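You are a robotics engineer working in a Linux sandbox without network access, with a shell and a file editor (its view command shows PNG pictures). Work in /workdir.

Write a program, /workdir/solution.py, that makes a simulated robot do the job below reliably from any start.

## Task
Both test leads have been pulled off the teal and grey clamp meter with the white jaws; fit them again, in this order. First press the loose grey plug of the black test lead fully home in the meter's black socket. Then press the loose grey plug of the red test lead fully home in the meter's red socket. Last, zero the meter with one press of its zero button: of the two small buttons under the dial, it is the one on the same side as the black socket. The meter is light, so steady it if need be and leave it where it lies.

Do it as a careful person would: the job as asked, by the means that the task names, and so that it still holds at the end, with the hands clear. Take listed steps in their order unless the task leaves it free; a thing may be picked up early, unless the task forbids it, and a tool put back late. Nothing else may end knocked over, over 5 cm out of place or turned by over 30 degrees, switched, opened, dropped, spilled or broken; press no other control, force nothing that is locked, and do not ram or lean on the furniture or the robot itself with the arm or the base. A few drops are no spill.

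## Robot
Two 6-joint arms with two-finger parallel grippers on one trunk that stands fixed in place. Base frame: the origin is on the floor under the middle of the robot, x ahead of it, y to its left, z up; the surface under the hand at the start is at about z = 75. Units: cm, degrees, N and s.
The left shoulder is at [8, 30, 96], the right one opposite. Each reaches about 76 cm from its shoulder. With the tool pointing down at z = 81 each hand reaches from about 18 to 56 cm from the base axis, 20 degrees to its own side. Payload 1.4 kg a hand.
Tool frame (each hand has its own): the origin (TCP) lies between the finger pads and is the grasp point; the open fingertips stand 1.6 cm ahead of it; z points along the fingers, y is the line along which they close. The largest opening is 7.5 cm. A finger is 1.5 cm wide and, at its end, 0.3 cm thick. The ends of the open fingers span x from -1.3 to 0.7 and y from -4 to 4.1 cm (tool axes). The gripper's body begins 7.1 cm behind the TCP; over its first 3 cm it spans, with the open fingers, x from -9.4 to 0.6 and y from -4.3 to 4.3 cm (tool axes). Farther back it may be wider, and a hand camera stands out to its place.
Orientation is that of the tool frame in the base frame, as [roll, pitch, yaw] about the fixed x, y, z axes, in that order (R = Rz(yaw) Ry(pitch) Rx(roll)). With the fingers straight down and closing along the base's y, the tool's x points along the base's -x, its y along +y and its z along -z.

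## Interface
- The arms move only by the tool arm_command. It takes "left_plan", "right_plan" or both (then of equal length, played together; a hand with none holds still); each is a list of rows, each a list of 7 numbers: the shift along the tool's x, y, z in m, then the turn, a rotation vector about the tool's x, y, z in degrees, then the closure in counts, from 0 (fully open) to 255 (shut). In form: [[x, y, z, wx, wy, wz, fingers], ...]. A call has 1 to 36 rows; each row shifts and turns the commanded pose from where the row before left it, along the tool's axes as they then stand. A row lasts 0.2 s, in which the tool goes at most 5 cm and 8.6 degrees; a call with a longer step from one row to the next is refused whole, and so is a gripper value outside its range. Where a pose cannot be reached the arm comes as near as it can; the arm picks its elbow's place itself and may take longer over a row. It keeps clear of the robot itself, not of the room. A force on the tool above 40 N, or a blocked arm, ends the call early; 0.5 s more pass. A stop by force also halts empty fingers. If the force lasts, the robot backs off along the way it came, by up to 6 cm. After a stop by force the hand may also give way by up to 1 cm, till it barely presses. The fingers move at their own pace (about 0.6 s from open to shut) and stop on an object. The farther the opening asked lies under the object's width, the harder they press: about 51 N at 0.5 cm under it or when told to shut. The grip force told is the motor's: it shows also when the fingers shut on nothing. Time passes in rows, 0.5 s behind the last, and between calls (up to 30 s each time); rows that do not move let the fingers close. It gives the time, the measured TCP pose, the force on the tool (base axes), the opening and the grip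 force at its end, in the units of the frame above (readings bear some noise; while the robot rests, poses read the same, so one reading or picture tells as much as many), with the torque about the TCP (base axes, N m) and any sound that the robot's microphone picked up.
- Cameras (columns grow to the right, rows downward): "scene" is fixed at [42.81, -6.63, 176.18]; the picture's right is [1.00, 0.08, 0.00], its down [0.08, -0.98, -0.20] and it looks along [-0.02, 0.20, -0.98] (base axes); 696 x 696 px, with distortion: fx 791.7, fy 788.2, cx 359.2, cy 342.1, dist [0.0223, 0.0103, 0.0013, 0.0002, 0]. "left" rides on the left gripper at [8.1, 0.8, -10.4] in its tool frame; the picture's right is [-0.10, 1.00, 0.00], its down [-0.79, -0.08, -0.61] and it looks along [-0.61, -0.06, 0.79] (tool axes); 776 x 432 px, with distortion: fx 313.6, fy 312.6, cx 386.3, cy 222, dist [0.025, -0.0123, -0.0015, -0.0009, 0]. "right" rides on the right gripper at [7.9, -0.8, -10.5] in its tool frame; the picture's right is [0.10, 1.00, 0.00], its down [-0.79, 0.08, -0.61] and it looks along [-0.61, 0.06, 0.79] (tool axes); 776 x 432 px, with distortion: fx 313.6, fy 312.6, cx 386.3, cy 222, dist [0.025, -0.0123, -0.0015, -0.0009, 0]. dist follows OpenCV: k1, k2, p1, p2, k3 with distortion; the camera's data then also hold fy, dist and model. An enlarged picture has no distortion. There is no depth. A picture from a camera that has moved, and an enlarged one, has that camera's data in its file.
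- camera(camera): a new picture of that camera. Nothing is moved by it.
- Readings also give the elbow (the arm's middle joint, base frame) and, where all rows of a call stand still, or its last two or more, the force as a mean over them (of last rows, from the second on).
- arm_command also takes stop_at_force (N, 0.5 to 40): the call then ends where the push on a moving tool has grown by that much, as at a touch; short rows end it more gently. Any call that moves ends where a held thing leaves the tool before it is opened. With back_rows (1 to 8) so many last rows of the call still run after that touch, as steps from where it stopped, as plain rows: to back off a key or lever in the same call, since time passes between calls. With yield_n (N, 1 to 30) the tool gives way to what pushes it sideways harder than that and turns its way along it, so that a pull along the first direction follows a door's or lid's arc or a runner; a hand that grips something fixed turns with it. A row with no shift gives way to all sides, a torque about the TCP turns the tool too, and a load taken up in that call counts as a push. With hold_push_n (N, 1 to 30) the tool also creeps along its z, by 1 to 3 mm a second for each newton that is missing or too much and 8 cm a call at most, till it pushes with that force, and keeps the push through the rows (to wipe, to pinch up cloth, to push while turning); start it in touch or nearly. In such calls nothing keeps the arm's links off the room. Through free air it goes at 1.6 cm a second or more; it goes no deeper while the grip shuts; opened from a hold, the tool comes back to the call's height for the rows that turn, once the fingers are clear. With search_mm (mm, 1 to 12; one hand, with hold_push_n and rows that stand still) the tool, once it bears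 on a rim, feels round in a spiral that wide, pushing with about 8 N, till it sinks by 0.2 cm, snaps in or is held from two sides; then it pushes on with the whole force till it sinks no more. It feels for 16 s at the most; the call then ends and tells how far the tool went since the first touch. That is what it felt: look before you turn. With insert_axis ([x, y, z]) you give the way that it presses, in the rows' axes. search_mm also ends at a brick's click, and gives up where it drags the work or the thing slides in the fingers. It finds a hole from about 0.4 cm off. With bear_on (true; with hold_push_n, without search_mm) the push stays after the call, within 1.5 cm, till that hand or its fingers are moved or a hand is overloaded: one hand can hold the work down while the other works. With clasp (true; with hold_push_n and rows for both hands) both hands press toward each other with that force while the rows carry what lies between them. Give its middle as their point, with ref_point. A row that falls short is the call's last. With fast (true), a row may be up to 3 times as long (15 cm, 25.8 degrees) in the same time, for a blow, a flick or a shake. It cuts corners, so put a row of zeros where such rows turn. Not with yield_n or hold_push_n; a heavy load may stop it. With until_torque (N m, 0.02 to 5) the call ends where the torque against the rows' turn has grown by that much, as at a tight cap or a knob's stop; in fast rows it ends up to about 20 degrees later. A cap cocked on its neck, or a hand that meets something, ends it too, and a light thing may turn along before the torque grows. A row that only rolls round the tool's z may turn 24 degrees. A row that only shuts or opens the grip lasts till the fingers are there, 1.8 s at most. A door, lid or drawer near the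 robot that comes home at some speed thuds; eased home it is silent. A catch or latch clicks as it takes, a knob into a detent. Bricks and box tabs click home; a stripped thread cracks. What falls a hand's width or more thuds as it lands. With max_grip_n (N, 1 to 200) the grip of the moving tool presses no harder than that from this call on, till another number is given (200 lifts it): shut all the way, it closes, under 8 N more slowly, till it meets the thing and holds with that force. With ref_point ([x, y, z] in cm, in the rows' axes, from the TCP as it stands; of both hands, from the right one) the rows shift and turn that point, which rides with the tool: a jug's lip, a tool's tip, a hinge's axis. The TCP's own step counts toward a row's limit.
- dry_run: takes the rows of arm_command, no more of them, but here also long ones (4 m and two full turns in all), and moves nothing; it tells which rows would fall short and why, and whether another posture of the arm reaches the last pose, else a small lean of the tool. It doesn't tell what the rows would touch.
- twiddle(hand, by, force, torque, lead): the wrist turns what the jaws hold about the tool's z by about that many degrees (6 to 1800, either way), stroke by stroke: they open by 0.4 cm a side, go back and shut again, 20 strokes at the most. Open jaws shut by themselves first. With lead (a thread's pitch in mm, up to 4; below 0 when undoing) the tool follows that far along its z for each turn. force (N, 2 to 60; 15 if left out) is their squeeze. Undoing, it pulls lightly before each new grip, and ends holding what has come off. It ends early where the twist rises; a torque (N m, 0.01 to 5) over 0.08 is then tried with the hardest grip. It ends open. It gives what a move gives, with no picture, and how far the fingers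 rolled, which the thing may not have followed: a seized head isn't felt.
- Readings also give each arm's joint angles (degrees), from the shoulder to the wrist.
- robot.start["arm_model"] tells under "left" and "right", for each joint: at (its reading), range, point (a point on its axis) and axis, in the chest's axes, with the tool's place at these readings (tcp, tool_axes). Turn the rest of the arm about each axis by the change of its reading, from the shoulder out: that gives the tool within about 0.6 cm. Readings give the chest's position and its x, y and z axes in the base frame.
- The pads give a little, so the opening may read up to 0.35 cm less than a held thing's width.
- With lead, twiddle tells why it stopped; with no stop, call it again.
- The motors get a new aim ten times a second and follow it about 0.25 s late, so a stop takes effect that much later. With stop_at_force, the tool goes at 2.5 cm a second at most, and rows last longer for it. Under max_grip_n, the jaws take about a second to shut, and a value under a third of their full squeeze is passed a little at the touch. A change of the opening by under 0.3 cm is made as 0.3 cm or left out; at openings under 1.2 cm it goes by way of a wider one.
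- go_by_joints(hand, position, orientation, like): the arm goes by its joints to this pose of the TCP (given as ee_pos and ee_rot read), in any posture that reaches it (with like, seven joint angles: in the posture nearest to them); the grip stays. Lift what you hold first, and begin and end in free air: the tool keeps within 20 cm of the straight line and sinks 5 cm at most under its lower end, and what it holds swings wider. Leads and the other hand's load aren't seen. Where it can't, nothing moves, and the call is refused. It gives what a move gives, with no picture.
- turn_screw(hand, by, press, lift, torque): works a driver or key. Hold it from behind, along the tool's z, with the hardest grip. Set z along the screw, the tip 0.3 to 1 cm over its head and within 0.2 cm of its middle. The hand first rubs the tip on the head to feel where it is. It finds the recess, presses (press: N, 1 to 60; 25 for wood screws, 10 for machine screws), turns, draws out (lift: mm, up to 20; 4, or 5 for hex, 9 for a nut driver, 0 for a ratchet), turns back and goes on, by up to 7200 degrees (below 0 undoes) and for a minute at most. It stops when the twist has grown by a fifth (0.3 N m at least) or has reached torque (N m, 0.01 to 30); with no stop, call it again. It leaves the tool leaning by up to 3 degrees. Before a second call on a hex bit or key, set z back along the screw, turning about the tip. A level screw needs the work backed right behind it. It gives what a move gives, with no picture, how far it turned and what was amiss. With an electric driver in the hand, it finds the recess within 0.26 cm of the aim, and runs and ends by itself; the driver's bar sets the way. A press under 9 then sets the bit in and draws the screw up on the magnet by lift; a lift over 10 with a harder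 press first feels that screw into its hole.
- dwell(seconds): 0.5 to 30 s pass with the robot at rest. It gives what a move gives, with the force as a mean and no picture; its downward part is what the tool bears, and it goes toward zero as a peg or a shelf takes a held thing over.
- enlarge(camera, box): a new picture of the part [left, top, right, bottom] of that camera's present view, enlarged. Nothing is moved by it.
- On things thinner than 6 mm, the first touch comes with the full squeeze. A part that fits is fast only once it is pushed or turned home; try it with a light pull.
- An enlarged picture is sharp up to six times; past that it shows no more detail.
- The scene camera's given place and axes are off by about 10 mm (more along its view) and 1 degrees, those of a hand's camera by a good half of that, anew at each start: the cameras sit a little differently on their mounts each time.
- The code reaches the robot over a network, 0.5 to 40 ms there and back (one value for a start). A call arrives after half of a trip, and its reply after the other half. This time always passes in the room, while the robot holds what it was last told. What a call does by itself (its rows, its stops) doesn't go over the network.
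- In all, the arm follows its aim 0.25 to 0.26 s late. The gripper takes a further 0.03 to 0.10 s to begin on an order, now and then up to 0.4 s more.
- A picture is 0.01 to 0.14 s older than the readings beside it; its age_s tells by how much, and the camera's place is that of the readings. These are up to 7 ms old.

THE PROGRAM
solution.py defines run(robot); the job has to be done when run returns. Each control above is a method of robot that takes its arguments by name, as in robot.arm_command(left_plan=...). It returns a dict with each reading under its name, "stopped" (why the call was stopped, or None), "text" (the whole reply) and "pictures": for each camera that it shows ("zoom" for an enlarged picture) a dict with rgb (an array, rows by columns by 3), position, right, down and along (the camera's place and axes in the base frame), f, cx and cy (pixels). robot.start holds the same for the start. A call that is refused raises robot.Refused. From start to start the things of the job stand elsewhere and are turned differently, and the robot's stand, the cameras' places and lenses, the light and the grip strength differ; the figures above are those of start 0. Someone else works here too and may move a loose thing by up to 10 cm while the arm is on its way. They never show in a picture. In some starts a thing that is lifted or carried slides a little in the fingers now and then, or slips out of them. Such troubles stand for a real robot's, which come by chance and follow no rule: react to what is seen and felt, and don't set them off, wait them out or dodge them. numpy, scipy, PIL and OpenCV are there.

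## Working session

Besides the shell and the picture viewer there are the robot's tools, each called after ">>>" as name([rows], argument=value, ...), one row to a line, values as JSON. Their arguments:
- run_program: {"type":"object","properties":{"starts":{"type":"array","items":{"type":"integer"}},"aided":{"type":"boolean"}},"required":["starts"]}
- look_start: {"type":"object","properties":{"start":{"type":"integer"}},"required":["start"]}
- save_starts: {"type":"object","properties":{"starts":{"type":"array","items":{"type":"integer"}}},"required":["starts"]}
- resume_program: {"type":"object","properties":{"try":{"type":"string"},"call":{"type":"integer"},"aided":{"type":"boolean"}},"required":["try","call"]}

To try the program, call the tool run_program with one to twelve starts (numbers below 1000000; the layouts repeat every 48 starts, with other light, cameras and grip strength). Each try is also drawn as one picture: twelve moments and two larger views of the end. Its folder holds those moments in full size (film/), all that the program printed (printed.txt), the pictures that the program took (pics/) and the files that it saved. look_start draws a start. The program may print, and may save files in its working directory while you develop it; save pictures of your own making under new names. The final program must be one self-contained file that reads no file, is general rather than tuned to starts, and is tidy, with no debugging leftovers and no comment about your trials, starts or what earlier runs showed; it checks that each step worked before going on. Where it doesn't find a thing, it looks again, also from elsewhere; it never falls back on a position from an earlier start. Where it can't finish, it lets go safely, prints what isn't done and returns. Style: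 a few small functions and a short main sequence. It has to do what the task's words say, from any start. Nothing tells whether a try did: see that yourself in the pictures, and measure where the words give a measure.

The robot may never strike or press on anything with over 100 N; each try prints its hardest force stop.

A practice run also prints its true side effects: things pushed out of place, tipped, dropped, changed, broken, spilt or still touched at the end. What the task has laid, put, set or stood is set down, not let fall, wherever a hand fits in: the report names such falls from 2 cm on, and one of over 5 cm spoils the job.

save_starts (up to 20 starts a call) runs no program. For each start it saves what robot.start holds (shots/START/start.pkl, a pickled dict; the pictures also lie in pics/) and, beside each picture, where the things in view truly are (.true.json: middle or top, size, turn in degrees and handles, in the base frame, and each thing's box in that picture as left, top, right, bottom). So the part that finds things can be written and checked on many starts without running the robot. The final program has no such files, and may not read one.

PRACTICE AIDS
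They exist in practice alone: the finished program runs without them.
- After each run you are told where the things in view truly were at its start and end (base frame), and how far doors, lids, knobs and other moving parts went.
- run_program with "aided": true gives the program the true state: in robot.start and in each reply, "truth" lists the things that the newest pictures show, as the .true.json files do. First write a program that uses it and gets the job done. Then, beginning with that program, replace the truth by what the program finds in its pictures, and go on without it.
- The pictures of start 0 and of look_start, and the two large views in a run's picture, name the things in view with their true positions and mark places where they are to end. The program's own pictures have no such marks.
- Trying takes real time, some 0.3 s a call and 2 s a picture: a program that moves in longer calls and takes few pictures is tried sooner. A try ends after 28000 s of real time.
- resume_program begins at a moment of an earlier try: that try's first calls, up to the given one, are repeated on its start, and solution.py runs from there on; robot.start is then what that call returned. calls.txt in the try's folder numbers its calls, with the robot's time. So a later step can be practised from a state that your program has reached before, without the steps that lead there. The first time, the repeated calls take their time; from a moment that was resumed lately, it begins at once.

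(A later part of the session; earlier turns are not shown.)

```bash
cd /workdir/dev; cat p4_arm.py p5_plan.py
```

```text
# ---------------------------------------------------------------- the arms

SHOULDER = {"left": np.array([6.0, 30, 96]), "right": np.array([6.0, -30, 96])}
OTHER = {"left": "right", "right": "left"}
LINKS, HAND, WRIST_BEND = np.array([26.39, 25.22, 7.39]), np.array([4.4, 0, 16.72]), 13.78
LIMITS = np.array([[-120, -80, 10, -84, -80, -113], [120, 100, 150, 84, 80, 113]])
PLAY = np.array([0.7, 1.6, 1.2, 1.6, 1.4, 1.2])
STIFFNESS = np.array([1.4, 1.35, 1.35, 0.135, 0.135, 0.1])
DOWN = np.diag([-1.0, 1, -1])
TIP = np.array([0.69, 0, 1.45])
HOVER = 6.0
TRUNK = [(np.eye(4), (-50, -60, 0), (18, 60, 86.2), 0)] + [(frame(place), -96 * Z, 0 * Z, 8) for place in SHOULDER.values()]


def tool(origin, heading, tilt=0.0, roll=0.0):
    """A pose with the fingers down, leaning by tilt toward heading, that is, away from the hand's camera."""
    return frame(origin, spin(heading, Z) @ spin(tilt, -Y) @ spin(roll, X) @ DOWN)


def heading_of(T):
    return bearing(np.cross(T[..., :3, 1], Z))


def joints_of(side, T):
    """Swing, shoulder, elbow, and the wrist's pitch, yaw and roll for a tool pose; the elbow is 0 if out of reach."""
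    upper, fore, short = LINKS
    wrist = apply(T, -HAND) - SHOULDER[side]
    R = spin(bearing(wrist), -Z) @ T[..., :3, :3]
    pitch, yaw = np.arctan2(R[..., 0, 2], R[..., 2, 2]) % (2 * np.pi), np.arcsin(np.clip(R[..., 1, 2], -1, 1))
    out, up = norm(wrist[..., :2], axis=-1) - 2 - short * np.sin(pitch), wrist[..., 2] - short * np.cos(pitch)
    elbow = np.arccos(np.clip((out ** 2 + up ** 2 - upper ** 2 - fore ** 2) / (2 * upper * fore), -1, 1))
    shoulder = np.arctan2(out, up) - np.arctan2(fore * np.sin(elbow), upper + fore * np.cos(elbow))
    bend, roll = pitch - shoulder - elbow - np.radians(WRIST_BEND), np.arctan2(R[..., 1, 0], R[..., 1, 1])
    return np.stack([bearing(wrist), *np.degrees([shoulder, elbow, bend, yaw, roll])], -1)


def skeleton(side, joints):
    """The elbow and the two joints of the wrist."""
    slopes = np.cumsum(joints[..., 1:4] + WRIST_BEND * Z, -1)
    return apply(frame(SHOULDER[side], spin(joints[..., 0], Z)), np.cumsum(spin(slopes, Y) @ Z * LINKS[:, None], -2) + 2 * X)


def pose_at(side, joints):
    R = spin(joints[..., 0], Z) @ spin(joints[..., 1:4].sum(-1) + WRIST_BEND, Y) @ spin(joints[..., 4], -X) @ spin(joints[..., 5], Z)
    return frame(skeleton(side, joints)[..., 2, :] + R @ HAND, R)


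def levers(side, T, point):
    """How a point of the tool moves for a degree of each joint."""
    joints = joints_of(side, T)
    return 10 * (apply(pose_at(side, joints + 0.1 * np.eye(6)), point) - apply(pose_at(side, joints), point))


def trunk_room(T):
    return clearance(balls(apply(T, [(7.8, 0, -11), (-3.9, 0, -6.4), (-1.6, 0, -1.1)]), (1.5, 5.2, 2.6)), TRUNK)


def leeway(side, T):
    """Degrees to the nearest joint limit, or their like to the trunk; the camera meets the forearm before the wrist's own limit."""
    q = joints_of(side, T)
    margins = np.minimum((q - LIMITS[0]) * [1, 1, 0.6, 1, 1, 1], LIMITS[1] - q)
    return np.min([margins.min(-1), 72 + abs(q[..., 5]) / 4 - q[..., 3], 3 * trunk_room(T) - 3], 0)


def roomy_shift(side, T, shift):
    """This shift of the tool, with as much of a shift aside as the joints ask."""
    asides = block((-1, -0.5, 0, 0.5, 1), (-1, -0.5, 0, 0.5, 1), (0,)) * 0.7 * norm(shift)
    return shift + asides[(leeway(side, shifted(T, shift + asides)).clip(max=8) - norm(asides, axis=1)).argmax()]


def hover(side, T, height=HOVER):
    """Above a tool pose, and back from it as it leans, so that the camera has the place in sight."""
    return shifted(T, roomy_shift(side, T, height * Z - 4 * T[:3, 2] * [1, 1, 0]))


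def between(A, B, share):
    step = turn_of(A[:3, :3].T @ B[:3, :3])
    return frame(A[:3, 3] + np.multiply.outer(share, B[:3, 3] - A[:3, 3]), A[:3, :3] @ spin(share, step))


def steps(A, B, length, rotation=6.0):
    count = max(norm(B[:3, 3] - A[:3, 3]) / length, degrees_between(A, B) / rotation, 1e-6)
    return list(between(A, B, np.linspace(0, 1, int(np.ceil(count)) + 1)[1:]))


def paced(path, length, rotation):
    """Poses along a path, evenly spaced by at most length and rotation, with a gentle start and end."""
    sizes = np.maximum(norm(np.diff(path[:, :3, 3], axis=0), axis=1) / length, degrees_between(path[1:], path[:-1]) / rotation) + 1e-6
    ends = np.cumsum([0, *sizes])
    paces = np.cumsum([0.4] + [1] * int(ends[-1]) + [0.5, 0.2])
    places = np.interp(paces * ends[-1] / paces[-1], ends, np.arange(len(ends))).clip(0, len(sizes) - 1e-9)
    return [between(path[int(place)], path[int(place) + 1], place % 1) for place in places]


def route(side, A, B):
    """The way from one pose to another by the joints, clear of the trunk and never lower than the straight way."""
    start, end = joints_of(side, np.array([A, B]))
    shares = np.linspace(0, 1, int(abs(end - start).max() / 2) + 3)[1:-1]
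    path = pose_at(side, start + shares[:, None] * (end - start))
    path[:, 2, 3] = np.maximum(path[:, 2, 3], A[2, 3] + shares * (B[2, 3] - A[2, 3]))
    path[:, 0, 3] += np.maximum(0, min(2.5, trunk_room(A), trunk_room(B)) - trunk_room(path))
    return np.array([A, *path, B])


class Arm(Camera):
    """One arm with its camera: `aim` is the commanded pose, `pose` the one that is read, `held` that of a plug in the fingers,
    and `drift` how far from where the scene camera shows them things lie for this arm."""

    def __init__(self, link, side):
        super().__init__(link, side)
        self.side, self.outward, self.opening = side, np.sign(SHOULDER[side][1]), 7.5
        self.mount, self.calibrated, self.senses, self.drift = np.eye(4), False, np.ones(6), np.zeros(3)
        self.way = self.colour = self.held = self.taken = self.awaited = None
        self.aim = self.tool_pose(link.start)
        self.lens = inv(self.aim) @ self.told
        self.read(link.start)

    def tool_pose(self, reply):
        return frame(reply[self.side + "_ee_pos"], Rotation.from_euler("xyz", reply[self.side + "_ee_rot"], degrees=True).as_matrix())

    def read(self, reply):
        self.reply, self.pose, self.gap = reply, self.tool_pose(reply), reply[self.side + "_finger_gap"]
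        self.told, self.fix = self.pose @ self.lens, self.pose @ self.mount @ inv(self.pose)
        self.hidden = [apply(self.pose, part) for part in finger_parts(self.gap).values()]

    def plan(self, poses):
        path, closure = np.array([self.aim, *poses]), int(np.clip(round(255 * (1 - self.opening / 7.5)), 0, 255))
        return {self.side + "_plan": [[*map(float, step[:3, 3] / 100), *map(float, turn_of(step[:3, :3])), closure] for step in inv(path[:-1]) @ path[1:]]}

    def play(self, poses):
        """Run through poses, one row each."""
        need(not self.awaited or self.awaited not in self.link.sounds, "the awaited sound has come")
        for first in range(0, len(poses), 36):
            self.read(self.link.call("arm_command", **self.plan(poses[first:first + 36])))
            stopped, short = self.reply["stopped"], "short by" in self.reply["text"]
            self.aim = self.pose if stopped or short else poses[first:first + 36][-1]
            need(not stopped, f"the {self.side} arm has {stopped}")
            need(not short or norm((poses[-1] - self.pose)[:3, 3]) < 4 and degrees_between(poses[-1], self.pose) < 12, "a pose is out of reach")

    def until(self, sound, action):
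        """Do something, but move no more once the sound is heard; tells whether it was."""
        self.awaited, self.link.sounds = sound, self.link.sounds.replace(sound, "")
        try:
            action()
        except Trouble:
            if sound not in self.link.sounds:
                raise
        finally:
            self.awaited = None
        return sound in self.link.sounds

    def slide(self, shift, length=1.5):
        self.play(steps(self.aim, shifted(self.aim, shift), length))

    def travel(self, goal, length=4.0):
        self.play(paced(route(self.side, self.aim, goal), length, 2 * length))
        if norm(self.aim[:3, 3] - self.pose[:3, 3]) > 3.5 or degrees_between(self.aim, self.pose) > 9:
            self.aim = self.pose

    def rise(self, shift):
        self.slide(roomy_shift(self.side, self.aim, shift))

    def park(self):
        rest = tool((25, 45 * self.outward, 94), 35 * self.outward, 15)
        if norm(self.aim[:3, 3] - rest[:3, 3]) > 3:
            self.travel(rest)

    def settle(self, goal, way):
        """Come to rest at goal with every joint's friction taken up as for going on along way."""
        aim = self.aim @ inv(self.pose) @ goal
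        joints, further = joints_of(self.side, np.array([aim, shifted(aim, way)]))
        rates = further - joints + [0.15, 0.06, 0.15, -0.06, 0, 0.5]
        self.way, self.senses = way, np.sign(rates - 0.3 * np.sign(rates[0]) * np.eye(6)[4])
        before = pose_at(self.side, joints - self.senses * PLAY)
        above = shifted(before, min(0, (self.aim - before)[:3, 3] @ way + 1) * way)
        self.play(steps(self.aim, above, 1.5) + steps(above, before, 1.5) + [before, *between(before, aim, np.array([0.4, 0.7, 0.9, 1, 1]))])

    def nudge(self, shift, length=0.5):
        """Shift the fingertips after settling, without turning any joint back."""
        joints = joints_of(self.side, self.aim)
        trials = pose_at(self.side, joints + np.diag(self.senses))
        effects = np.hstack([apply(trials, TIP) - apply(self.aim, TIP), 0.035 * turn_of(trials[:, :3, :3] @ self.aim[:3, :3].T)])
        goal = pose_at(self.side, joints + self.senses * nnls(effects.T, np.append(shift, np.zeros(3)))[0])
        self.play(steps(self.aim, goal, length) + [goal])

    def grip(self, opening):
        self.opening = opening
        self.play([self.aim] * 3)

    def release(self):
        """Open a little, and back off the way the hand came."""
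        self.colour = self.held = None
        if self.opening == 0 and self.gap > 0.2:
            self.grip(min(7.5, 1.2 * self.gap + 0.6))
        if self.way is not None:
            way, self.way, start = self.way, None, self.pose
            self.slide(-(HOVER - 1) * way, 1.0)
            for _ in range(2):
                gone = (start - self.pose)[:3, 3] @ way
                if gone < HOVER - 1:
                    self.rise((gone - HOVER) * way)

    def press(self, point, force):
        """Bear straight down with a point of the tool, winding each joint up by as much as it gives under that force; then ease off."""
        aim, joints = joints_of(self.side, np.array([self.aim, self.pose]))
        wound = joints - force * levers(self.side, self.pose, point)[:, 2] / np.radians(100) / STIFFNESS
        self.play(list(pose_at(self.side, np.vstack([np.linspace(aim, wound, 20)[1:], [wound] * 3, np.linspace(wound, joints, 12)[1:]]))))

    def advance(self, spot, beyond):
        """Bring the fingertips on to a spot, aiming somewhat beyond it."""
        for _ in range(2):
            miss = spot - apply(self.pose, TIP)
            if miss @ self.way > 0.2:
                self.nudge(miss + beyond * self.way, 0.3)

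    def tap(self, spot):
        """Press the fingertips on to a spot in small steps, taking back at each what they have skidded."""
        for _ in range(18):
            miss = spot - apply(self.pose, TIP)
            self.nudge(miss + (0.2 - miss @ self.way) * self.way)

    def flinch(self):
        """Lift the fingertips by the shoulder alone."""
        self.play(steps(self.aim, pose_at(self.side, joints_of(self.side, self.pose) - 3 * np.eye(6)[1]), 1, 3))

    def calibrate(self):
        """Find how the camera sits on its mount from the fingertips it shows, over a few backgrounds if need be."""
        self.opening, fits = 2.6, []
        for x, y, heading in ((33, 20, -30), (30, 12, -50), (38, 10, -30), (28, 26, 0)):
            if all(share < 0.85 for share, _ in fits):
                self.travel(tool((x, y * self.outward, 91), heading * self.outward, 5))
                self.fix, self.hidden = np.eye(4), []
                view = self.look(apply(self.pose, block((-1, 0.7), (-1.3, 1.3), (-0.5, 1.45))), 1.8)
                starts = self.pose @ frame(np.array([0 * X, 0.8 * X, -0.8 * X, 0.6 * Y, -0.6 * Y]))
                pose, share, _ = best_fit(view, finger_model(self.gap), starts, (1.0, 0.8, 0.5, 0.3, 0.2, 0.1, 0.05),
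                                          slack=(1, 1, 1, 0.3, 0.3, 0.3), prior=self.pose)
                fits.append((share, inv(pose) @ self.pose))
        self.mount, self.calibrated = max(fits, key=lambda pair: pair[0])[1], True


# ---------------------------------------------------------------- room for the hands

HOPELESS = 100.0


def bench_top(height=TABLE):
    return [(np.eye(4), (-100, -200, 0), (200, 200, height), 0)]


def meter_solids(meter):
    """The case, the jaws, the trigger and the dial."""
    return [(meter, (-1.8, -2.5, -2.6), (13.8, 2.5, -0.5), 0.5), (meter, (14, -1.9, -1.8), (21.4, 1.9, -1.3), 0.5),
            (meter, (8.5, 0, -3), (15, 5, -0.5), 0), (meter, (5, -1.5, 0), (8, 1.5, 0.6), 0)]


def plug_solids(colour, plug):
    height, tail_height, _, length = PLUG_SIZES[colour]
    return [(plug, (0, 0, 0.3), (0, 0, height - 0.4), 0.55), (plug, (0, 0, tail_height), (length + 2, 0, tail_height), 0.45)]


def underside(colour, plug):
    return apply(plug, PLUGS[colour]["barrel"])[..., 2].min(-1)


def fingers(T, gap):
    """Points on the fingers of a tool at T, as balls."""
    ends = [np.linspace(part[:4], part[4:], 5).reshape(-1, 2, 2, 3) for part in finger_parts(gap).values()]
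    return balls(apply(T, np.vstack([np.linspace(end[:, 0], end[:, 1], 6).reshape(-1, 3) for end in ends])))


def hand(T, gap):
    """Balls that fill the rest of the hand: the fingers' carriages, the body, the motor and the camera."""
    parts = np.vstack([grid((-3.4, -0.8), (-gap / 2 - 0.8, gap / 2 + 0.8), (-4.8,), (1.5,)).T, grid((-7.2, -4.4, -1.6), (-2.3, 2.3), (-9.3,), (2.8,)).T,
                       [(-4.4, 0, -13.5, 4), (3.5, 0, -12, 1.5), (8.4, 0, -11.2, 2.2)]])
    return balls(apply(T, parts[:, :3]), parts[:, 3])


def limb(side, T, gap):
    """Balls that fill the hand and the arm."""
    elbow, bend, wrist = np.moveaxis(skeleton(side, joints_of(side, T)), -2, 0)
    middles = np.stack([wrist, *np.linspace(bend, elbow, 5), *np.linspace(elbow, SHOULDER[side], 4)[1:3]], -2)
    return np.concatenate([hand(T, gap), balls(middles, (6, 6, 4.5, 4.5, 5.5, 6.5, 6, 5))], -2)


def shortfall(have, want):
    """A cost that grows from 0, at what is wanted, to hopeless where nothing is left."""
    return HOPELESS * (have <= 0) + 10 * ramp(have, want, 0) ** 2


def awkwardness(side, poses, gap, solids, room):
    """How near tool poses, and the way down to them, bring the arm to its limits and the hand to solids."""
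    cost = shortfall(np.minimum(leeway(side, poses), leeway(side, shifted(poses, HOVER * Z)) + 3), 14)
    ok = cost < HOPELESS
    if ok.any():
        cost[ok] += shortfall(clearance(fingers(poses[ok], gap), solids), room) + shortfall(clearance(hand(poses[ok], gap), solids), 1.2)
< truncated lines 298-334 >
...ot show on its face."""
    points, shows = trace_lead(view, colour, plug)
    points, plug = apply(inv(meter), points) * [1, 1, 0] - 1.55 * Z, inv(meter) @ plug
    onward = points + (points - points[np.maximum(np.arange(len(points)) - 3, 0)])
    gaps, gaps_onward = (clearance(balls(course[:, None]), meter_solids(np.eye(4))) for course in (points, onward))
    lengths, first = LEAD_STEP * np.arange(len(points)), np.append(gaps[:-1] < 0.5, True).argmax()
    spare, there = lengths - norm(points - SOCKETS[colour], axis=1), slice(first, first + 10)
    lost = gaps_onward[first] < -0.6 or ((shows < 0.25) & (gaps < 0.3))[there].any() or gaps[-1] < 1.3 and first + 4 > len(points)
    pinned = lost and ((shows > 0.5) & (gaps < -0.9))[there].sum() < 4 and spare[first] < 22
    last = first if pinned else np.append(spare[:-1] > 12, True).argmax()
    chords = np.unwrap([bearing(plug[:3, 0]), *bearing(points[:last + 1] - plug[:3, 3]), bearing(points[last] - SOCKETS[colour])], period=360)
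    course = points[last] + 8 * pinned * unit(plug[:3, 3] - points[last]) * [1, 1, 0]
    return Lead(points[last], course, lengths[last] if pinned else np.inf, chords[-1] - chords[0])


def first_lift(plug, lead):
    """Up, and toward the lead; no farther than a short, pinned lead allows."""
    return min(3.2, 0.5 + 0.3 * lead.free) * Z + 1.2 * plug[:3, 0] * [1, 1, 0]


def lacking(colour, lead):
    """By how much a pinned lead is too short for its plug to be brought to the socket."""
    return norm((lead.anchor - SOCKETS[colour])[:2]) + 12 - lead.free


def lead_costs(colour, lead, seats):
    """For plugs seated in these ways, how near tail and lead will pass to what has to stay clear."""
    _, tail_height, _, length = PLUG_SIZES[colour]
    tails, share = apply(seats, block(np.linspace(1, length, 5), (0,), (tail_height,))), np.linspace(0, 1, 30)[:, None]
    ends = tails[:, -1:]
    curves = (1 - share) ** 2 * ends + 2 * share * (1 - share) * (ends + 8 * seats[:, None, :3, 0]) + share ** 2 * lead.course
    trails = np.concatenate([tails, curves], 1)
    keep_clear = [(curves, SOCKETS[colour]), (trails, ZERO)] + [(trails, SOCKETS["red"])] * (colour == "black")
    return 8 * ramp(seats[:, 0, 0], 0.1, 0.9) + sum(1.5 * shortfall(norm((points - place)[..., :2], axis=-1).min(1) + 0.1, 3.2) for points, place in keep_clear)


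# ---------------------------------------------------------------- choosing grasps

class Grasp(NamedTuple):
    """The tool's pose in the plug's frame as the fingers begin to shut and once they have, and what follows on the grasp."""
    cost: float
    side: str
    opening: float
    tool: np.ndarray
    shut: np.ndarray
    way: np.ndarray
    sequel: str


SEATS = {colour: frame(place + SEATED * Z, spin(np.arange(0, 360, 6), Z)) for colour, place in SOCKETS.items()}


def barrel_grasps(colour):
    """The tool in the plug's frame, with its pads on both sides of the barrel."""
    flip, tilt = grid((0, 180), range(0, 46, 5))
    poses, lowest = tool((0, 0, 0), flip, tilt), {"black": 0.9, "red": 0.38}[colour] + 0.44 * np.sin(np.radians(tilt))
    return shifted(poses, lowest[:, None] * Z - apply(poses, (0.25, 0, 1.45)))


def rod_grasps(plug, rod):
    """The tool in the plug's frame, from about above, with its pads on both sides of a round part that lies along the rod's x."""
    up = (plug @ rod)[2, :3]
    roll, flip, tilt = grid(range(-30, 31, 10), (0, 180), range(-10, 41, 10))
    poses = tool((0, 0, 0), flip, tilt)
    poses = shifted(poses, (0.4 * abs(np.sin(np.radians(tilt))) - 0.25)[:, None] * Z - apply(poses, np.outer(0.2 + 0.1 * np.sign(tilt), X)[:, None] + 1.45 * Z)[:, 0])
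    return rod @ frame(R=spin(roll - np.degrees(np.arctan2(up[1], up[2])), X)) @ poses


def seat_reach(bench, side, poses):
    meter = bench.meters[side]
    return awkwardness(side, meter @ poses, 1.7, bench_top(meter[2, 3] - 3.1) + meter_solids(meter), 0.3) + 2 * discomfort(meter @ poses)


def crowding(colour, poses, seats, others):
    """How near the fingers at these poses, and the tails of plugs in these seats, come to other solids."""
    tails = balls(apply(seats, np.outer(range(1, 7), X) + PLUG_SIZES[colour][1] * Z), 0.5)
    return shortfall(clearance(fingers(poses, 1.4), others) - 0.4, 0.6) + shortfall(clearance(tails, others), 1)


def hindrance(bench):
    """For each way to turn the black plug in its socket, how much harder that makes it to seat the red one."""
    seats, total = SEATS["red"][::2], 0
    for tools in np.split(barrel_grasps("red"), 2):
        poses = seats @ tools[1::2, None]
        costs = np.min([seat_reach(bench, side, poses) for side in SHOULDER], 0) + 8 * ramp(seats[:, 0, 0], 0.1, 0.9)
        total += np.array([(costs + crowding("red", poses, seats, plug_solids("black", black))).min().clip(0, 30) / 2 for black in SEATS["black"]])
    return total - total.min()


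def seat_costs(bench, side, colour, helds, lead, straight=None):
    """The costs of all ways to turn plugs held like this over their socket; straight is the hand's heading for a straight lead."""
    seats = SEATS[colour]
    poses = seats @ inv(helds)[:, None]
    cost = seat_reach(bench, side, poses) + lead_costs(colour, lead, seats) + bench.doubt(colour + " seat", seats)
    for other, seat in bench.seated.items():
        cost += crowding(colour, poses, seats, plug_solids(other, seat))
    bend = (bearing(lead.course - SOCKETS[colour]) - bearing(seats[:, :3, 0]) + 180) % 360 - 180
    looped = 0 if straight is None else abs(straight[:, None] - heading_of(bench.meter @ poses) - bend) > 180
    return cost + 5 * (bend / 150) ** 2 + 3 * looped + bench.hindrance, seats


def choose_meeting(bench, giver, colour, held, lead, clear=None):
    """Where to hold up a plug by its tail for the other hand: the cost, the plug's pose, and that hand's grasp."""
    taker, takes, holder = OTHER[giver], barrel_grasps(colour), inv(held)
    take_costs = (seat_costs(bench, taker, colour, inv(takes), lead)[0].min(1) + shortfall(apart(hand(takes, 2.2), hand(holder, 0.7)), 1.5)
                  + shortfall(np.minimum(*(apart(fingers(takes, gap), fingers(holder, 1.2)) for gap in (1, 2.2))) - 0.35, 0.8))
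    x, y, yaw, roll, pitch = grid((30, 37), (-12, 0, 12), range(0, 360, 15), range(-75, 76, 15), (-30, -15, 0, 15))
    plugs = frame(np.column_stack([x, y, np.full_like(x, TABLE + 14)]), spin(yaw, Z) @ spin(pitch, Y) @ spin(roll, X))
    span = apply(bench.meter, lead.anchor) - plugs[:, :3, 3]
    base = shortfall(leeway(giver, plugs @ holder), 25) + norm(span, axis=1) / 12 + (angle(span, plugs[:, :3, 0]) / 120) ** 2 + bench.doubt("meeting", plugs)
    options = []
    for k in np.argsort(take_costs)[:6]:
        cost = base + take_costs[k] + sum(shortfall(leeway(taker, plugs @ frame(height * Z) @ takes[k]), 25) for height in (0, 8)) / 2
        best = np.argsort(cost)[:150]
        limbs = limb(giver, plugs[best] @ holder, 0.7), limb(taker, plugs[best] @ takes[k], 2.2)
        ways_in = limb(taker, shifted(plugs[best] @ frame(8 * Z) @ takes[k], (5 * np.sign(SHOULDER[taker][1]) * Y + Z) * np.arange(3)[:, None, None]), 2.2)
        room = np.min([apart(limbs[0][:, -8:], limbs[1]), apart(limbs[0], limbs[1][:, -8:]), apart(limbs[0], ways_in).min(0) - 3], 0)
        cost = cost[best] + shortfall(room, 7) + sum(shortfall(clearance(part, bench_top()) - 3, 5) for part in limbs)
        options.append((cost, room, plugs[best], takes[k, None]))
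    costs, rooms, plugs, takes = map(np.array, zip(*options))
    return first_clear(costs, rooms, clear, plugs, takes)


def direct_grasps(bench, side, colour, plug, lead, solids):
    """Grasps by the barrel, from which the plug can be seated; the closing pads may set a leaning plug straighter."""
    shuts, pivot = barrel_grasps(colour), 0.4 * PLUG_SIZES[colour][0] * Z
    later = seat_costs(bench, side, colour, inv(shuts), lead, heading_of(plug @ shuts) + lead.ease)[0].min(1)
    for roll in (0, 10, 20, 28):
        righting, opening = frame(pivot, spin(-np.sign(plug[2, 1]) * roll, X)) @ frame(-pivot), 2.6 + roll / 40
        poses = plug @ righting @ shuts
        costs = awkwardness(side, poses, opening, solids + bench_top(underside(colour, plug)), 0.35) + discomfort(poses) / 2 + roll / 4
        for cost, after, shut in zip(costs, later, shuts):
            yield Grasp(cost + min(after, 45), side, opening, righting @ shut, shut, -righting[:3, 2], "seat" if after < 45 else "lay down")


def indirect_grasps(bench, side, colour, plug, lead, solids):
    """Grasps by the tail, for handing the plug over, and across the barrel, for laying it down elsewhere."""
    height, tail_height, neck, _ = PLUG_SIZES[colour]
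    for rod, opening in (frame((neck + 0.9, 0, tail_height)), 1.9), (frame(0.5 * height * Z, spin(-90, Y)), 2.4):
        tools = rod_grasps(plug, rod)
        costs = awkwardness(side, plug @ tools, opening, solids + bench_top(underside(colour, plug) - 0.2), 0.4) + discomfort(plug @ tools) / 2
        costs += shortfall(clearance(fingers(tools, opening), plug_solids(colour, np.eye(4))), 0.35)
        for k in np.argsort(costs)[:8]:
            after = 12 + choose_meeting(bench, side, colour, inv(tools[k]), lead)[0] if rod[0, 3] and costs[k] < HOPELESS else 50
            way = inv(plug)[:3, :3] @ (tools[k][:3, 1] @ plug[2, :3] * (plug @ tools[k])[:3, 1] - Z)
            yield Grasp(costs[k] + min(after, 50), side, opening, tools[k], tools[k], unit(way), "hand over" if after < 50 else "lay down")


def grasps(bench, colour, plugs, lead):
    """The ways to take a plug, best first; plugs tells where it lies for each arm that may take it."""
    found = []
    for kind in (direct_grasps, indirect_grasps):
        if all(grasp.cost > 18 for grasp in found):
            found += [grasp._replace(cost=grasp.cost + bench.doubt(colour + side, grasp.tool)) for side, plug in plugs.items()
                      for grasp in kind(bench, side, colour, plug, lead, bench.solids(bench.meters[side])) if grasp.cost < HOPELESS]
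    return sorted(found, key=lambda grasp: grasp.cost)


def hold_costs(bench, side, lead):
    """The costs and the poses, in the meter's frame, of grips across the meter's case or its jaws."""
    x, flip, tilt = grid((0, 2, 4, 6, 16.8), (0, 180), range(0, 41, 8))
    holds = tool(np.column_stack([x, 0 * x, -1.9 - 0.3 * (x > 15)]), flip, tilt) @ frame(0.4 * X - TIP)
    cost = awkwardness(side, bench.meter @ holds, 7.5, bench_top() + bench.solids(bench.meter), 0.6)
    return cost + abs(x - lead.anchor[0]) / 3 + discomfort(bench.meter @ holds) + bench.doubt("hold", holds), holds


def choose_pull(bench, side, colour, held, plug, lead, clear=None):
    """For drawing a pinned lead out: the other hand's grip on the meter, this hand's pose meanwhile, and its shift."""
    end, anchor = apply(plug, PLUGS[colour]["lead"][:32].mean(0)), apply(bench.meter, lead.anchor)
    heading, tilt, roll = grid(heading_of(plug @ inv(held)) + np.arange(-60, 61, 20), range(0, 46, 15), range(-45, 46, 15))
    waits = tool((0, 0, 0), heading, tilt, roll)
    waits = shifted(waits, end - apply(waits @ held @ inv(plug), end))
    wait_costs = awkwardness(side, waits, 1, bench_top() + bench.solids(bench.meter), 1.5) + degrees_between(waits, plug @ inv(held)) / 30
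    wait_costs += shortfall(underside(colour, waits @ held) - TABLE + 0.5, 1.5)
    veer, rise = grid(range(-75, 76, 25), (20, 35, 55))
    shifts = anchor + spin(bearing(end - anchor) + veer, Z) @ spin(rise, -Y) @ X * (lead.free + lacking(colour, lead) + 5) - end
    ends = shifted(waits[:, None], shifts)
    pull_costs = wait_costs[:, None] + shortfall(leeway(side, ends), 14) + abs(veer) / 25 + rise / 20 + shortfall(30 - abs(ends[..., 1, 3]), 8)
    costs, holds = hold_costs(bench, OTHER[side], lead)
    best, limbs = np.argsort(costs)[:20], (limb(side, waits[:, None], 1), limb(side, ends, 1))
    helpers = limb(OTHER[side], shifted(bench.meter @ holds[best, None], np.outer((0, HOVER), Z)), 7.5)
    rooms = np.array([np.minimum(apart(limbs[0], np.vstack(helper)), apart(limbs[1], helper[0])) for helper in helpers])
    return first_clear(costs[best, None, None] + pull_costs + shortfall(rooms + 2, 9), rooms, clear, holds[best, None, None], waits[:, None], frame(shifts))


def choose_puller(bench, colour, plug, lead):
    """The side that should take a plug with a pinned lead, so that the other can steady the meter."""
    def cost(side):
        ways = grasps(bench, colour, {side: shifted(plug, bench.arms[side].drift)}, lead)
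        return ways[0].cost + choose_pull(bench, side, colour, inv(ways[0].shut), shifted(plug, first_lift(plug, lead)), lead)[0] if ways else np.inf
    return min(SHOULDER, key=cost)


def choose_rest(bench, arm):
    """The tool's pose for standing its plug on a bare spot, as upright as it can, and handy for a new grasp once the lead has turned it back."""
    here, lead, takes = arm.pose @ arm.held, bench.lead, barrel_grasps(arm.colour)
    retakes = frame(bench.spots, spin(bearing(bench.plug[:3, 0]), Z))[:, None] @ takes
    later = np.min([shortfall(leeway(side, shifted(retakes, other.drift)) - 6, 14) + seat_costs(bench, side, arm.colour, inv(takes), lead)[0].min(1)
                    for side, other in bench.arms.items()], (0, 2))
    taut = np.maximum(norm(bench.spots - apply(bench.meter, lead.anchor), axis=1) - lead.free - 2, 0)
    spot_costs = later.clip(0, 40) / 2 + norm(bench.spots + arm.drift - here[:3, 3], axis=1) / 4 + 5 * taut
    best = np.argsort(spot_costs)[:30]
    poses = tool(bench.spots[best, None] + arm.drift, *grid(heading_of(arm.pose) + np.arange(-90, 91, 30), range(-15, 46, 10), range(-45, 46, 15)))
    lowest = np.minimum(apply(poses @ arm.held, THE_PLUG[arm.colour].corners)[..., 2].min(-1), apply(poses, TIP)[..., 2] - 0.5)
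    poses = shifted(poses, (TABLE + 1.5 - lowest)[..., None] * Z)
    plugs = poses @ arm.held
    cost = (spot_costs[best, None] + angle(plugs[..., :3, 2], Z) / 6 + degrees_between(plugs, here) / 40 + bench.doubt("rest", poses)).ravel()
    poses = poses.reshape(-1, 4, 4)
    best = np.argsort(cost + shortfall(leeway(arm.side, poses), 14))[:400]
    return cheapest(cost[best] + awkwardness(arm.side, poses[best], 2, bench_top() + bench.solids(bench.meters[arm.side]), 1.5), poses[best])[1]


def choose_press(bench, side):
    """Cost and tool pose, in the meter's frame, of the best way to put the shut fingertips on the zero button; best is along its long side."""
    meter, aside = bench.meters[side], (0, 0.45, -0.3)[sum(name == "press" for name, _ in bench.failed) % 3]
    presses = tool(ZERO + aside * Y, *grid(range(0, 360, 10), range(15, 51, 5))) @ frame(-TIP)
    cost = awkwardness(side, meter @ presses, 0, bench_top(meter[2, 3] - 3.1) + bench.solids(meter)[1:], 1.3) + discomfort(meter @ presses)
    return cheapest(cost + 1.5 * presses[:, 1, 1] ** 2 + bench.doubt("press", presses), presses)
```

```bash
cd /workdir/dev; cat p6_job.py
```

```text
# ---------------------------------------------------------------- looking and reaching

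class Bench:
    """The cameras, the arms, and what is known, has been done, is being tried, and has failed;
    `meter` is the meter's pose for the scene camera, `meters` that for each arm."""

    def __init__(self, robot):
        self.link = Link(robot)
        self.scene, self.arms = Camera(self.link, "scene"), {side: Arm(self.link, side) for side in SHOULDER}
        self.meter = self.spots = self.plug = self.lead = self.hindrance = None
        self.meters, self.seated, self.zeroed, self.trying, self.failed = {}, {}, False, {}, []

    def doubt(self, what, poses):
        """A cost on poses like those that have failed."""
        return sum(8 * ramp(degrees_between(poses, T), 45, 0) for name, T in self.failed if name == what)

    def seated_parts(self):
        return [apply(seat, part) for colour, seat in self.seated.items() for part in PLUGS[colour].values()]

    def solids(self, meter):
        return meter_solids(meter) + [solid for colour, seat in self.seated.items() for solid in plug_solids(colour, meter @ seat)]

    def set_drift(self, arm, drift):
        arm.drift = np.clip(drift, -4, 4)
        self.meters[arm.side] = shifted(self.meter, arm.drift)

    def sight_meter(self, arm):
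        """Find the meter with the camera of a hand that hovers over it."""
        target = Target(arm, THE_METER, self.meters[arm.side], self.seated_parts())
        self.set_drift(arm, (target.pose - self.meter)[:3, 3])
        self.meters[arm.side] = target.pose
        return target

    def use(self, side):
        self.arms[OTHER[side]].park()
        return self.arms[side]

    def rehearse(self, *moves):
        """Whether the robot can take its arms, one after the other, along these paths."""
        paths = {side: [arm.aim] for side, arm in self.arms.items()}
        for arm, path in moves:
            paths[arm.side] += list(path[np.linspace(0, len(path) - 1, min(len(path), 11)).astype(int)])
            paths[OTHER[arm.side]] += paths[OTHER[arm.side]][-1:] * min(len(path), 11)
        left, right = (arm.plan(paths[side][1:]) for side, arm in self.arms.items())
        return "short by" not in self.link.call("dry_run", **left, **right)["text"]

    def on_ray(self, pose, height):
        """The scene camera tells distances poorly, so a pose is moved along its ray to a known height."""
        eye = self.scene.told[:3, 3]
        return frame(eye + (pose[:3, 3] - eye) * (height - eye[2]) / (pose[2, 3] - eye[2]), pose[:3, :3])

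    def find(self, thing, covers=()):
        """Search with the scene camera, then with the camera of each hand."""
        pose = self.scene.hunt(thing, (31, 55), (-24, 0, 24), 12, covers)
        if pose is not None and thing is THE_METER:
            return self.on_ray(pose, thing.height)
        if pose is not None:
            on_meter = clearance(balls(self.on_ray(pose, TABLE + 1.5)[None, :3, 3]), meter_solids(self.meter)[:1]) < -0.3
            return self.on_ray(pose, TABLE + 3.1 * on_meter + pose[2, 3] - underside(thing.name, pose))
        for arm in self.arms.values():
            if pose is None:
                arm.travel(tool((30, 24 * arm.outward, 98), -45 * arm.outward, 5))
                pose = arm.hunt(thing, (24, 40, 56), np.array([-8, 8, 24]) * arm.outward, 8, covers)
                arm.park()
        return need(pose, f"the {thing.name} {'' if thing is THE_METER else 'plug '}is not to be seen")

    def survey(self):
        """With the hands clear, find the meter and see which plugs sit in it."""
        for arm in self.arms.values():
            if not arm.calibrated:
                arm.calibrate()
            arm.park()
        meter = None if self.meter is None else self.scene.recognise(THE_METER, self.meter, 4.5)
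        self.meter = self.find(THE_METER) if meter is None else self.on_ray(meter, THE_METER.height)
        for arm in self.arms.values():
            self.set_drift(arm, arm.drift)
        if "pop" in self.link.sounds and self.seated:
            for colour in [colour for colour in self.seated if not self.shows_seated(colour)] or list(self.seated)[-1:]:
                del self.seated[colour]
        self.link.sounds = ""

    def shows_seated(self, colour):
        seat = self.meter @ self.seated[colour]
        plug = self.scene.follow(THE_PLUG[colour], seat)
        return plug is not None and norm((self.on_ray(plug, seat[2, 3]) - seat)[:3, 3]) < 0.5

    def find_plug(self, colour):
        self.plug = plug = self.find(THE_PLUG[colour], [apply(self.meter, part) for part in self.seated_parts()])
        self.spots = bare_spots(self.scene.look(block((22, 62), (-32, 32), (TABLE,)), 0))
        self.lead = read_lead(self.scene.look(plug[None, :3, 3], 24), colour, plug, self.meter)
        self.hindrance = hindrance(self) if colour == "black" else 0
        return plug, self.lead


def check_hold(arm):
    """Make sure that the plug is still in the fingers, and see whether it has shifted there since it was taken."""
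    need(arm.gap > 0.25, "the plug has left the fingers")
    model, guess, taken = plug_model(arm.colour, shaded=True), arm.pose @ arm.held, arm.pose @ arm.taken
    view = arm.look(apply(guess, THE_PLUG[arm.colour].corners), 1.0)
    pose, share, count = best_fit(view, model, [guess], (0.3, 0.2, 0.1, 0.05, 0.03), slack=(0.08, 0.05, 0.08, 0.6, 0.8, 2), prior=taken)
    if share < 0.7 or norm((pose - taken)[:3, 3]) > 0.25:
        starts = pose @ frame(0.4 * np.array([0 * X, X, -X, Z, -Z]))
        other = best_fit(view, model, starts, (0.4, 0.3, 0.2, 0.1, 0.05, 0.03), slack=(0.4, 0.1, 0.4, 2, 4, 5), prior=taken)
        if other[1] > 0.6 and other[1] * other[2] > 1.15 * share * count:
            pose, share, count = other
            arm.taken = inv(arm.pose) @ pose
    need(share > 0.38, "the plug has turned in the fingers")
    if share > 0.5:
        arm.held = inv(arm.pose) @ pose


class Target:
    """A thing that one hand's camera keeps in sight; riders are parts that go with it and hide some of it."""

    def __init__(self, arm, thing, guess, riders=(), turns=()):
        self.arm, self.thing, self.pose, self.riders, self.keeps_twist = arm, thing, guess, riders, False
        pose = arm.recognise(thing, guess, 6, self.load(), riders, turns)
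        if pose is None and thing is THE_METER:
            arm.travel(hover(arm.side, hover(arm.side, arm.aim, 3), 3))
            pose = arm.hunt(thing, guess[0, 3] + np.array([-6, 6]), guess[1, 3] + np.array([-6, 6]), 6, self.load(), riders)
        if pose is None:
            arm.drift = arm.drift / 2
        self.update(pose)

    def load(self):
        return [apply(self.arm.pose @ self.arm.held, part) for part in PLUGS[self.arm.colour].values()] if self.arm.colour else []

    def update(self, pose):
        need(pose, f"the {'meter' if self.thing is THE_METER else 'plug'} is not where it was")
        self.pose = pose @ frame(R=spin(self.keeps_twist * bearing(pose[:3, :3].T @ self.pose[:3, 0]), Z))

    def follow(self):
        if self.arm.colour:
            check_hold(self.arm)
        self.update(self.arm.follow(self.thing, self.pose, self.load(), self.riders))


def close_in(target, place, way, stages):
    """Bring the tool along way toward place(), both in the target's frame, correcting by sight at each stage's distance to its tolerance;
    gives the spot that the fingertips are then to go to."""
    arm, lag = target.arm, None
    for distance, tolerance in stages:
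        for attempt in range(10):
            goal, direction = target.pose @ frame(-distance * way) @ place(), target.pose[:3, :3] @ way
            miss = apply(goal, TIP) - apply(arm.pose, TIP)
            ahead, aside, askew = miss @ direction, norm(np.cross(miss, direction)), degrees_between(goal, arm.pose)
            need(askew < 40, "the target has turned")
            if lag is None or ahead < -0.2 - distance / 4 or aside > 0.6 or askew > 4 + attempt / 2:
                arm.settle(shifted(goal, min(distance - 1.8, 0) * direction), direction)
                lag = (arm.aim - arm.pose)[:3, 3] @ direction
            elif ahead > 0.4 or aside > tolerance * (1 + attempt / 8):
                arm.nudge(miss - min(ahead, 0) * direction)
                need((arm.aim - arm.pose)[:3, 3] @ direction < lag + 1.8, "something is in the hand's way")
            else:
                break
            target.follow()
        else:
            raise Trouble("the hand does not come to its place")
    return apply(goal, TIP) + distance * direction


# ---------------------------------------------------------------- the steps of the job

def reach_for(bench, colour, plug, lead):
    """Bring a hand over the plug, choosing the grasp anew from what its camera shows."""
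    sides = [choose_puller(bench, colour, plug, lead)] if lacking(colour, lead) > 0 else list(SHOULDER)
    plugs, targets, arm = {side: shifted(plug, bench.arms[side].drift) for side in sides}, {}, None

    def effort(grasp):
        return grasp.cost + (degrees_between(plugs[grasp.side] @ grasp.tool, arm.pose) / 50 if arm is bench.arms[grasp.side] else 4)

    for _ in range(5):
        grasp = need(min(grasps(bench, colour, plugs, lead), key=effort, default=None), "no hand can take the plug")
        side, bench.trying = grasp.side, {colour + grasp.side: grasp.tool}
        if arm is bench.arms[side] and degrees_between(plugs[side] @ grasp.tool, arm.pose) < 25:
            return targets[side], grasp
        arm = bench.use(side)
        arm.opening = grasp.opening
        arm.travel(hover(side, plugs[side] @ grasp.tool))
        targets[side] = Target(arm, THE_PLUG[colour], plugs[side], turns=RESTING)
        bench.set_drift(arm, (targets[side].pose - plug)[:3, 3])
        plugs = {name: targets[name].pose if name in targets else frame(pose[:3, 3], targets[side].pose[:3, :3]) for name, pose in plugs.items()}
    raise Trouble("the plug looks different from every side")


def take(target, grasp):
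    """Close in on a plug and shut the fingers on it."""
    arm, by_barrel = target.arm, grasp.sequel == "seat"
    arm.opening, target.keeps_twist = grasp.opening, by_barrel
    arm.advance(close_in(target, lambda: grasp.tool, grasp.way, [(2.3, 0.15)]), 0 if by_barrel else 0.2)
    planned = inv(grasp.shut)
    seen = planned @ grasp.tool @ inv(arm.pose) @ target.pose
    arm.grip(0)
    for _ in range(2):
        if by_barrel and arm.gap > 1.1:
            arm.grip(arm.gap + 0.5)
            arm.grip(0)
    need(0.8 < arm.gap < 1.15 if by_barrel else 0.3 < arm.gap < 1.6, "the fingers did not shut on the plug alone")
    pitch = spin(turn_of(seen[:3, :3] @ planned[:3, :3].T)[1], Y)
    arm.held = arm.taken = frame(planned[:3, 3] + (seen - planned)[:3, 3] * [1, 0, 1], pitch @ planned[:3, :3])
    arm.colour = target.thing.name


def draw_lead(bench, arm, plug, lead):
    """Draw more of a pinned lead out from under the meter, while the other hand steadies the meter."""
    helper, drift = bench.arms[OTHER[arm.side]], (arm.aim @ arm.held - plug)[:3, 3]
    helper.opening = 7.5

    def clear(hold, wait, shift):
        wait, hold = shifted(wait, drift), bench.meter @ hold
        hold = shifted(hold, 2 * unit((wait - hold)[:3, 3]))
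        return bench.rehearse((arm, wait[None]), (helper, route(helper.side, helper.aim, shifted(hold, HOVER * Z))),
                              (helper, hold[None]), (arm, between(wait, shift @ wait, np.linspace(0, 1, 5))))

    cost, hold, wait, shift = choose_pull(bench, arm.side, arm.colour, arm.held, plug, lead, clear)
    need(cost < HOPELESS, "the other hand has no room to steady the meter")
    bench.trying["hold"] = hold
    arm.play(steps(arm.aim, shifted(wait, drift), 1.0, 4))
    helper.travel(hover(helper.side, bench.meters[helper.side] @ hold, HOVER + 1))
    helper.advance(close_in(bench.sight_meter(helper), lambda: hold, -Z, [(3.2, 0.25)]), 0)
    helper.grip(0)
    need(helper.gap > 3, "the fingers did not shut on the meter")
    arm.slide(shift[:3, 3], 0.7)
    arm.slide(-2 * unit(shift[:3, 3]))
    bench.lead = lead._replace(free=lead.free + lacking(arm.colour, lead))
    helper.release()
    helper.park()


def hand_over(bench, giver, lead):
    """Hold the plug up by its tail, and take it by its barrel with the other hand."""
    taker = bench.arms[OTHER[giver.side]]
    taker.opening = 2.2

    def clear(plug, grasp):
        way_in = route(taker.side, taker.aim, plug @ frame(8 * Z) @ grasp)
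        return apart(limb(taker.side, way_in, 2.2), limb(giver.side, plug @ inv(giver.held), 0.7)).min() > 4 and bench.rehearse(
            (giver, route(giver.side, giver.aim, plug @ inv(giver.held))), (taker, way_in), (taker, plug @ frame(np.outer((4, 0, -1), Z)) @ grasp))

    cost, plug, grasp = choose_meeting(bench, giver.side, giver.colour, giver.held, lead, clear)
    need(cost < HOPELESS, "the hands cannot meet")
    bench.trying["meeting"] = plug
    giver.travel(plug @ inv(giver.held), 3.0)
    check_hold(giver)
    plug = giver.pose @ giver.held
    taker.travel(plug @ frame(8 * Z) @ grasp, 2.5)
    target = Target(taker, THE_PLUG[giver.colour], plug, [apply(inv(giver.held), part) for part in finger_parts(giver.gap).values()])
    bench.set_drift(taker, giver.drift + (target.pose - plug)[:3, 3])
    take(target, Grasp(0, taker.side, 2.2, grasp, grasp, -Z, "seat"))
    giver.way, taker.way = giver.pose[:3, 2], None
    giver.release()
    giver.park()
    return taker


def carry(bench, arm, lead, straight):
    """Bring the held plug over its socket, choosing its turn anew from what the camera shows; gives the meter in sight and the seat."""
    meter = None
    for _ in range(4):
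        check_hold(arm)
        cost, seat = cheapest(*seat_costs(bench, arm.side, arm.colour, arm.held[None], lead, straight))
        need(cost < HOPELESS, "the socket is out of reach with this grasp")
        over = hover(arm.side, bench.meters[arm.side] @ seat @ inv(arm.held), 4.5)
        if meter and degrees_between(over, arm.pose) < 25 and norm((over - arm.pose)[:3, 3]) < 5.5:
            return meter, seat
        arm.travel(over, 3.0)
        meter = bench.sight_meter(arm)
    raise Trouble("the meter does not stay in its place")


def push_in(meter, seat):
    """Line the plug up with its socket and push, a few times over. The camera tends to show the plug too near;
    one that misses comes to rest on the face, which tells by how much."""
    arm, error = meter.arm, 0.13
    sight = unit((seat @ inv(arm.held) @ arm.mount @ arm.lens - seat)[:3, 3])
    for _ in range(4):
        place = shifted(seat, error * sight)
        arm.advance(close_in(meter, lambda: place @ inv(arm.held), -Z, [(1.8, 0.4), (0.65, 0.12)]), 0.5)
        for force in (16, 21, 25):
            meter.follow()
            base = (inv(meter.pose) @ arm.pose @ arm.held)[:3, 3]
            if norm((base - place[:3, 3])[:2]) > 0.3 or force > 16 and base[2] < 0.15:
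                break
            arm.press(arm.held[:3, 3], force)
        error = np.clip(base[2] / sight[2], -0.5, 0.5)
        arm.slide(2 * Z, 0.5)


def insert(bench, meter, seat):
    """True once the held plug has snapped home."""
    arm = meter.arm
    if arm.until("snap", lambda: push_in(meter, seat)):
        bench.seated[arm.colour] = seat
        arm.release()
        return True
    bench.failed.append((arm.colour + " seat", seat))
    arm.rise(HOVER * Z)
    return False


def fit_plug(bench, colour):
    plug, lead = bench.find_plug(colour)
    target, grasp = reach_for(bench, colour, plug, lead)
    take(target, grasp)
    arm, lift = target.arm, first_lift(target.pose, lead)
    straight = heading_of(arm.pose)[None] + lead.ease
    arm.rise(lift)
    check_hold(arm)
    if lacking(colour, lead) > 0:
        draw_lead(bench, arm, frame(plug[:3, 3] + lift, (arm.pose @ arm.held)[:3, :3]), lead)
    else:
        arm.rise(1.4 * lift)
    need(grasp.sequel != "lay down", "the plug has to be put down and taken anew")
    if grasp.sequel == "hand over":
        arm, straight = hand_over(bench, arm, lead), None
    need(any(insert(bench, *carry(bench, arm, lead, straight)) for _ in range(2)), "the plug does not snap home")


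def zero_meter(bench):
    arm, meter = bench.use(min(SHOULDER, key=lambda side: choose_press(bench, side)[0])), None
    arm.opening = 0
    for _ in range(3):
        cost, press = choose_press(bench, arm.side)
        need(cost < HOPELESS, "the zero button is out of reach")
        bench.trying["press"] = press
        if meter is None or degrees_between(meter.pose @ press, arm.pose) > 20:
            arm.travel(hover(arm.side, bench.meters[arm.side] @ press))
            meter = bench.sight_meter(arm)
    bench.zeroed = arm.until("click", lambda: arm.tap(close_in(meter, lambda: press, -Z, [(3.5, 0.5), (1.0, 0.12)])))
    arm.flinch()
    need(bench.zeroed, "the zero button does not click")


def lay_down(bench, arm):
    """Stand the held plug on the bench, lowering it until it is borne."""
    rest, rise = choose_rest(bench, arm), min(4, bench.lead.free / 4) * Z
    bench.failed.append(("rest", rest))
    if arm.pose[2, 3] < TABLE + 9:
        arm.rise(rise)
    arm.travel(shifted(rest, rise), 3.0)
    arm.settle(rest, -Z)
    for _ in range(8):
        height = arm.pose[2, 3]
        arm.nudge(-0.6 * Z)
        if height - arm.pose[2, 3] < 0.25:
            return


def let_go(bench):
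    """Leave both hands empty and clear of the work."""
    for arm in sorted(bench.arms.values(), key=lambda arm: arm.colour is not None):
        for step in (lambda: arm.colour and arm.gap > 0.25 and lay_down(bench, arm), arm.release, arm.park):
            for _ in range(3):
                try:
                    step()
                    break
                except Trouble as trouble:
                    print(f"While letting go, {trouble}.")


def still_to_do(bench):
    return [f"fit the {colour} plug" for colour in PLUGS if colour not in bench.seated] + ["zero the meter"] * (not bench.zeroed)


def run(robot):
    bench = Bench(robot)
    for _ in range(14):
        try:
            bench.survey()
            loose = [colour for colour in PLUGS if colour not in bench.seated]
            if loose:
                fit_plug(bench, loose[0])
            elif not bench.zeroed:
                zero_meter(bench)
            else:
                return
        except Trouble as trouble:
            print(f"Starting this step again: {trouble}.")
            bench.failed += bench.trying.items()
        bench.trying = {}
        let_go(bench)
    if still_to_do(bench):
        print("Not done: " + ", ".join(still_to_do(bench)) + ".")
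```

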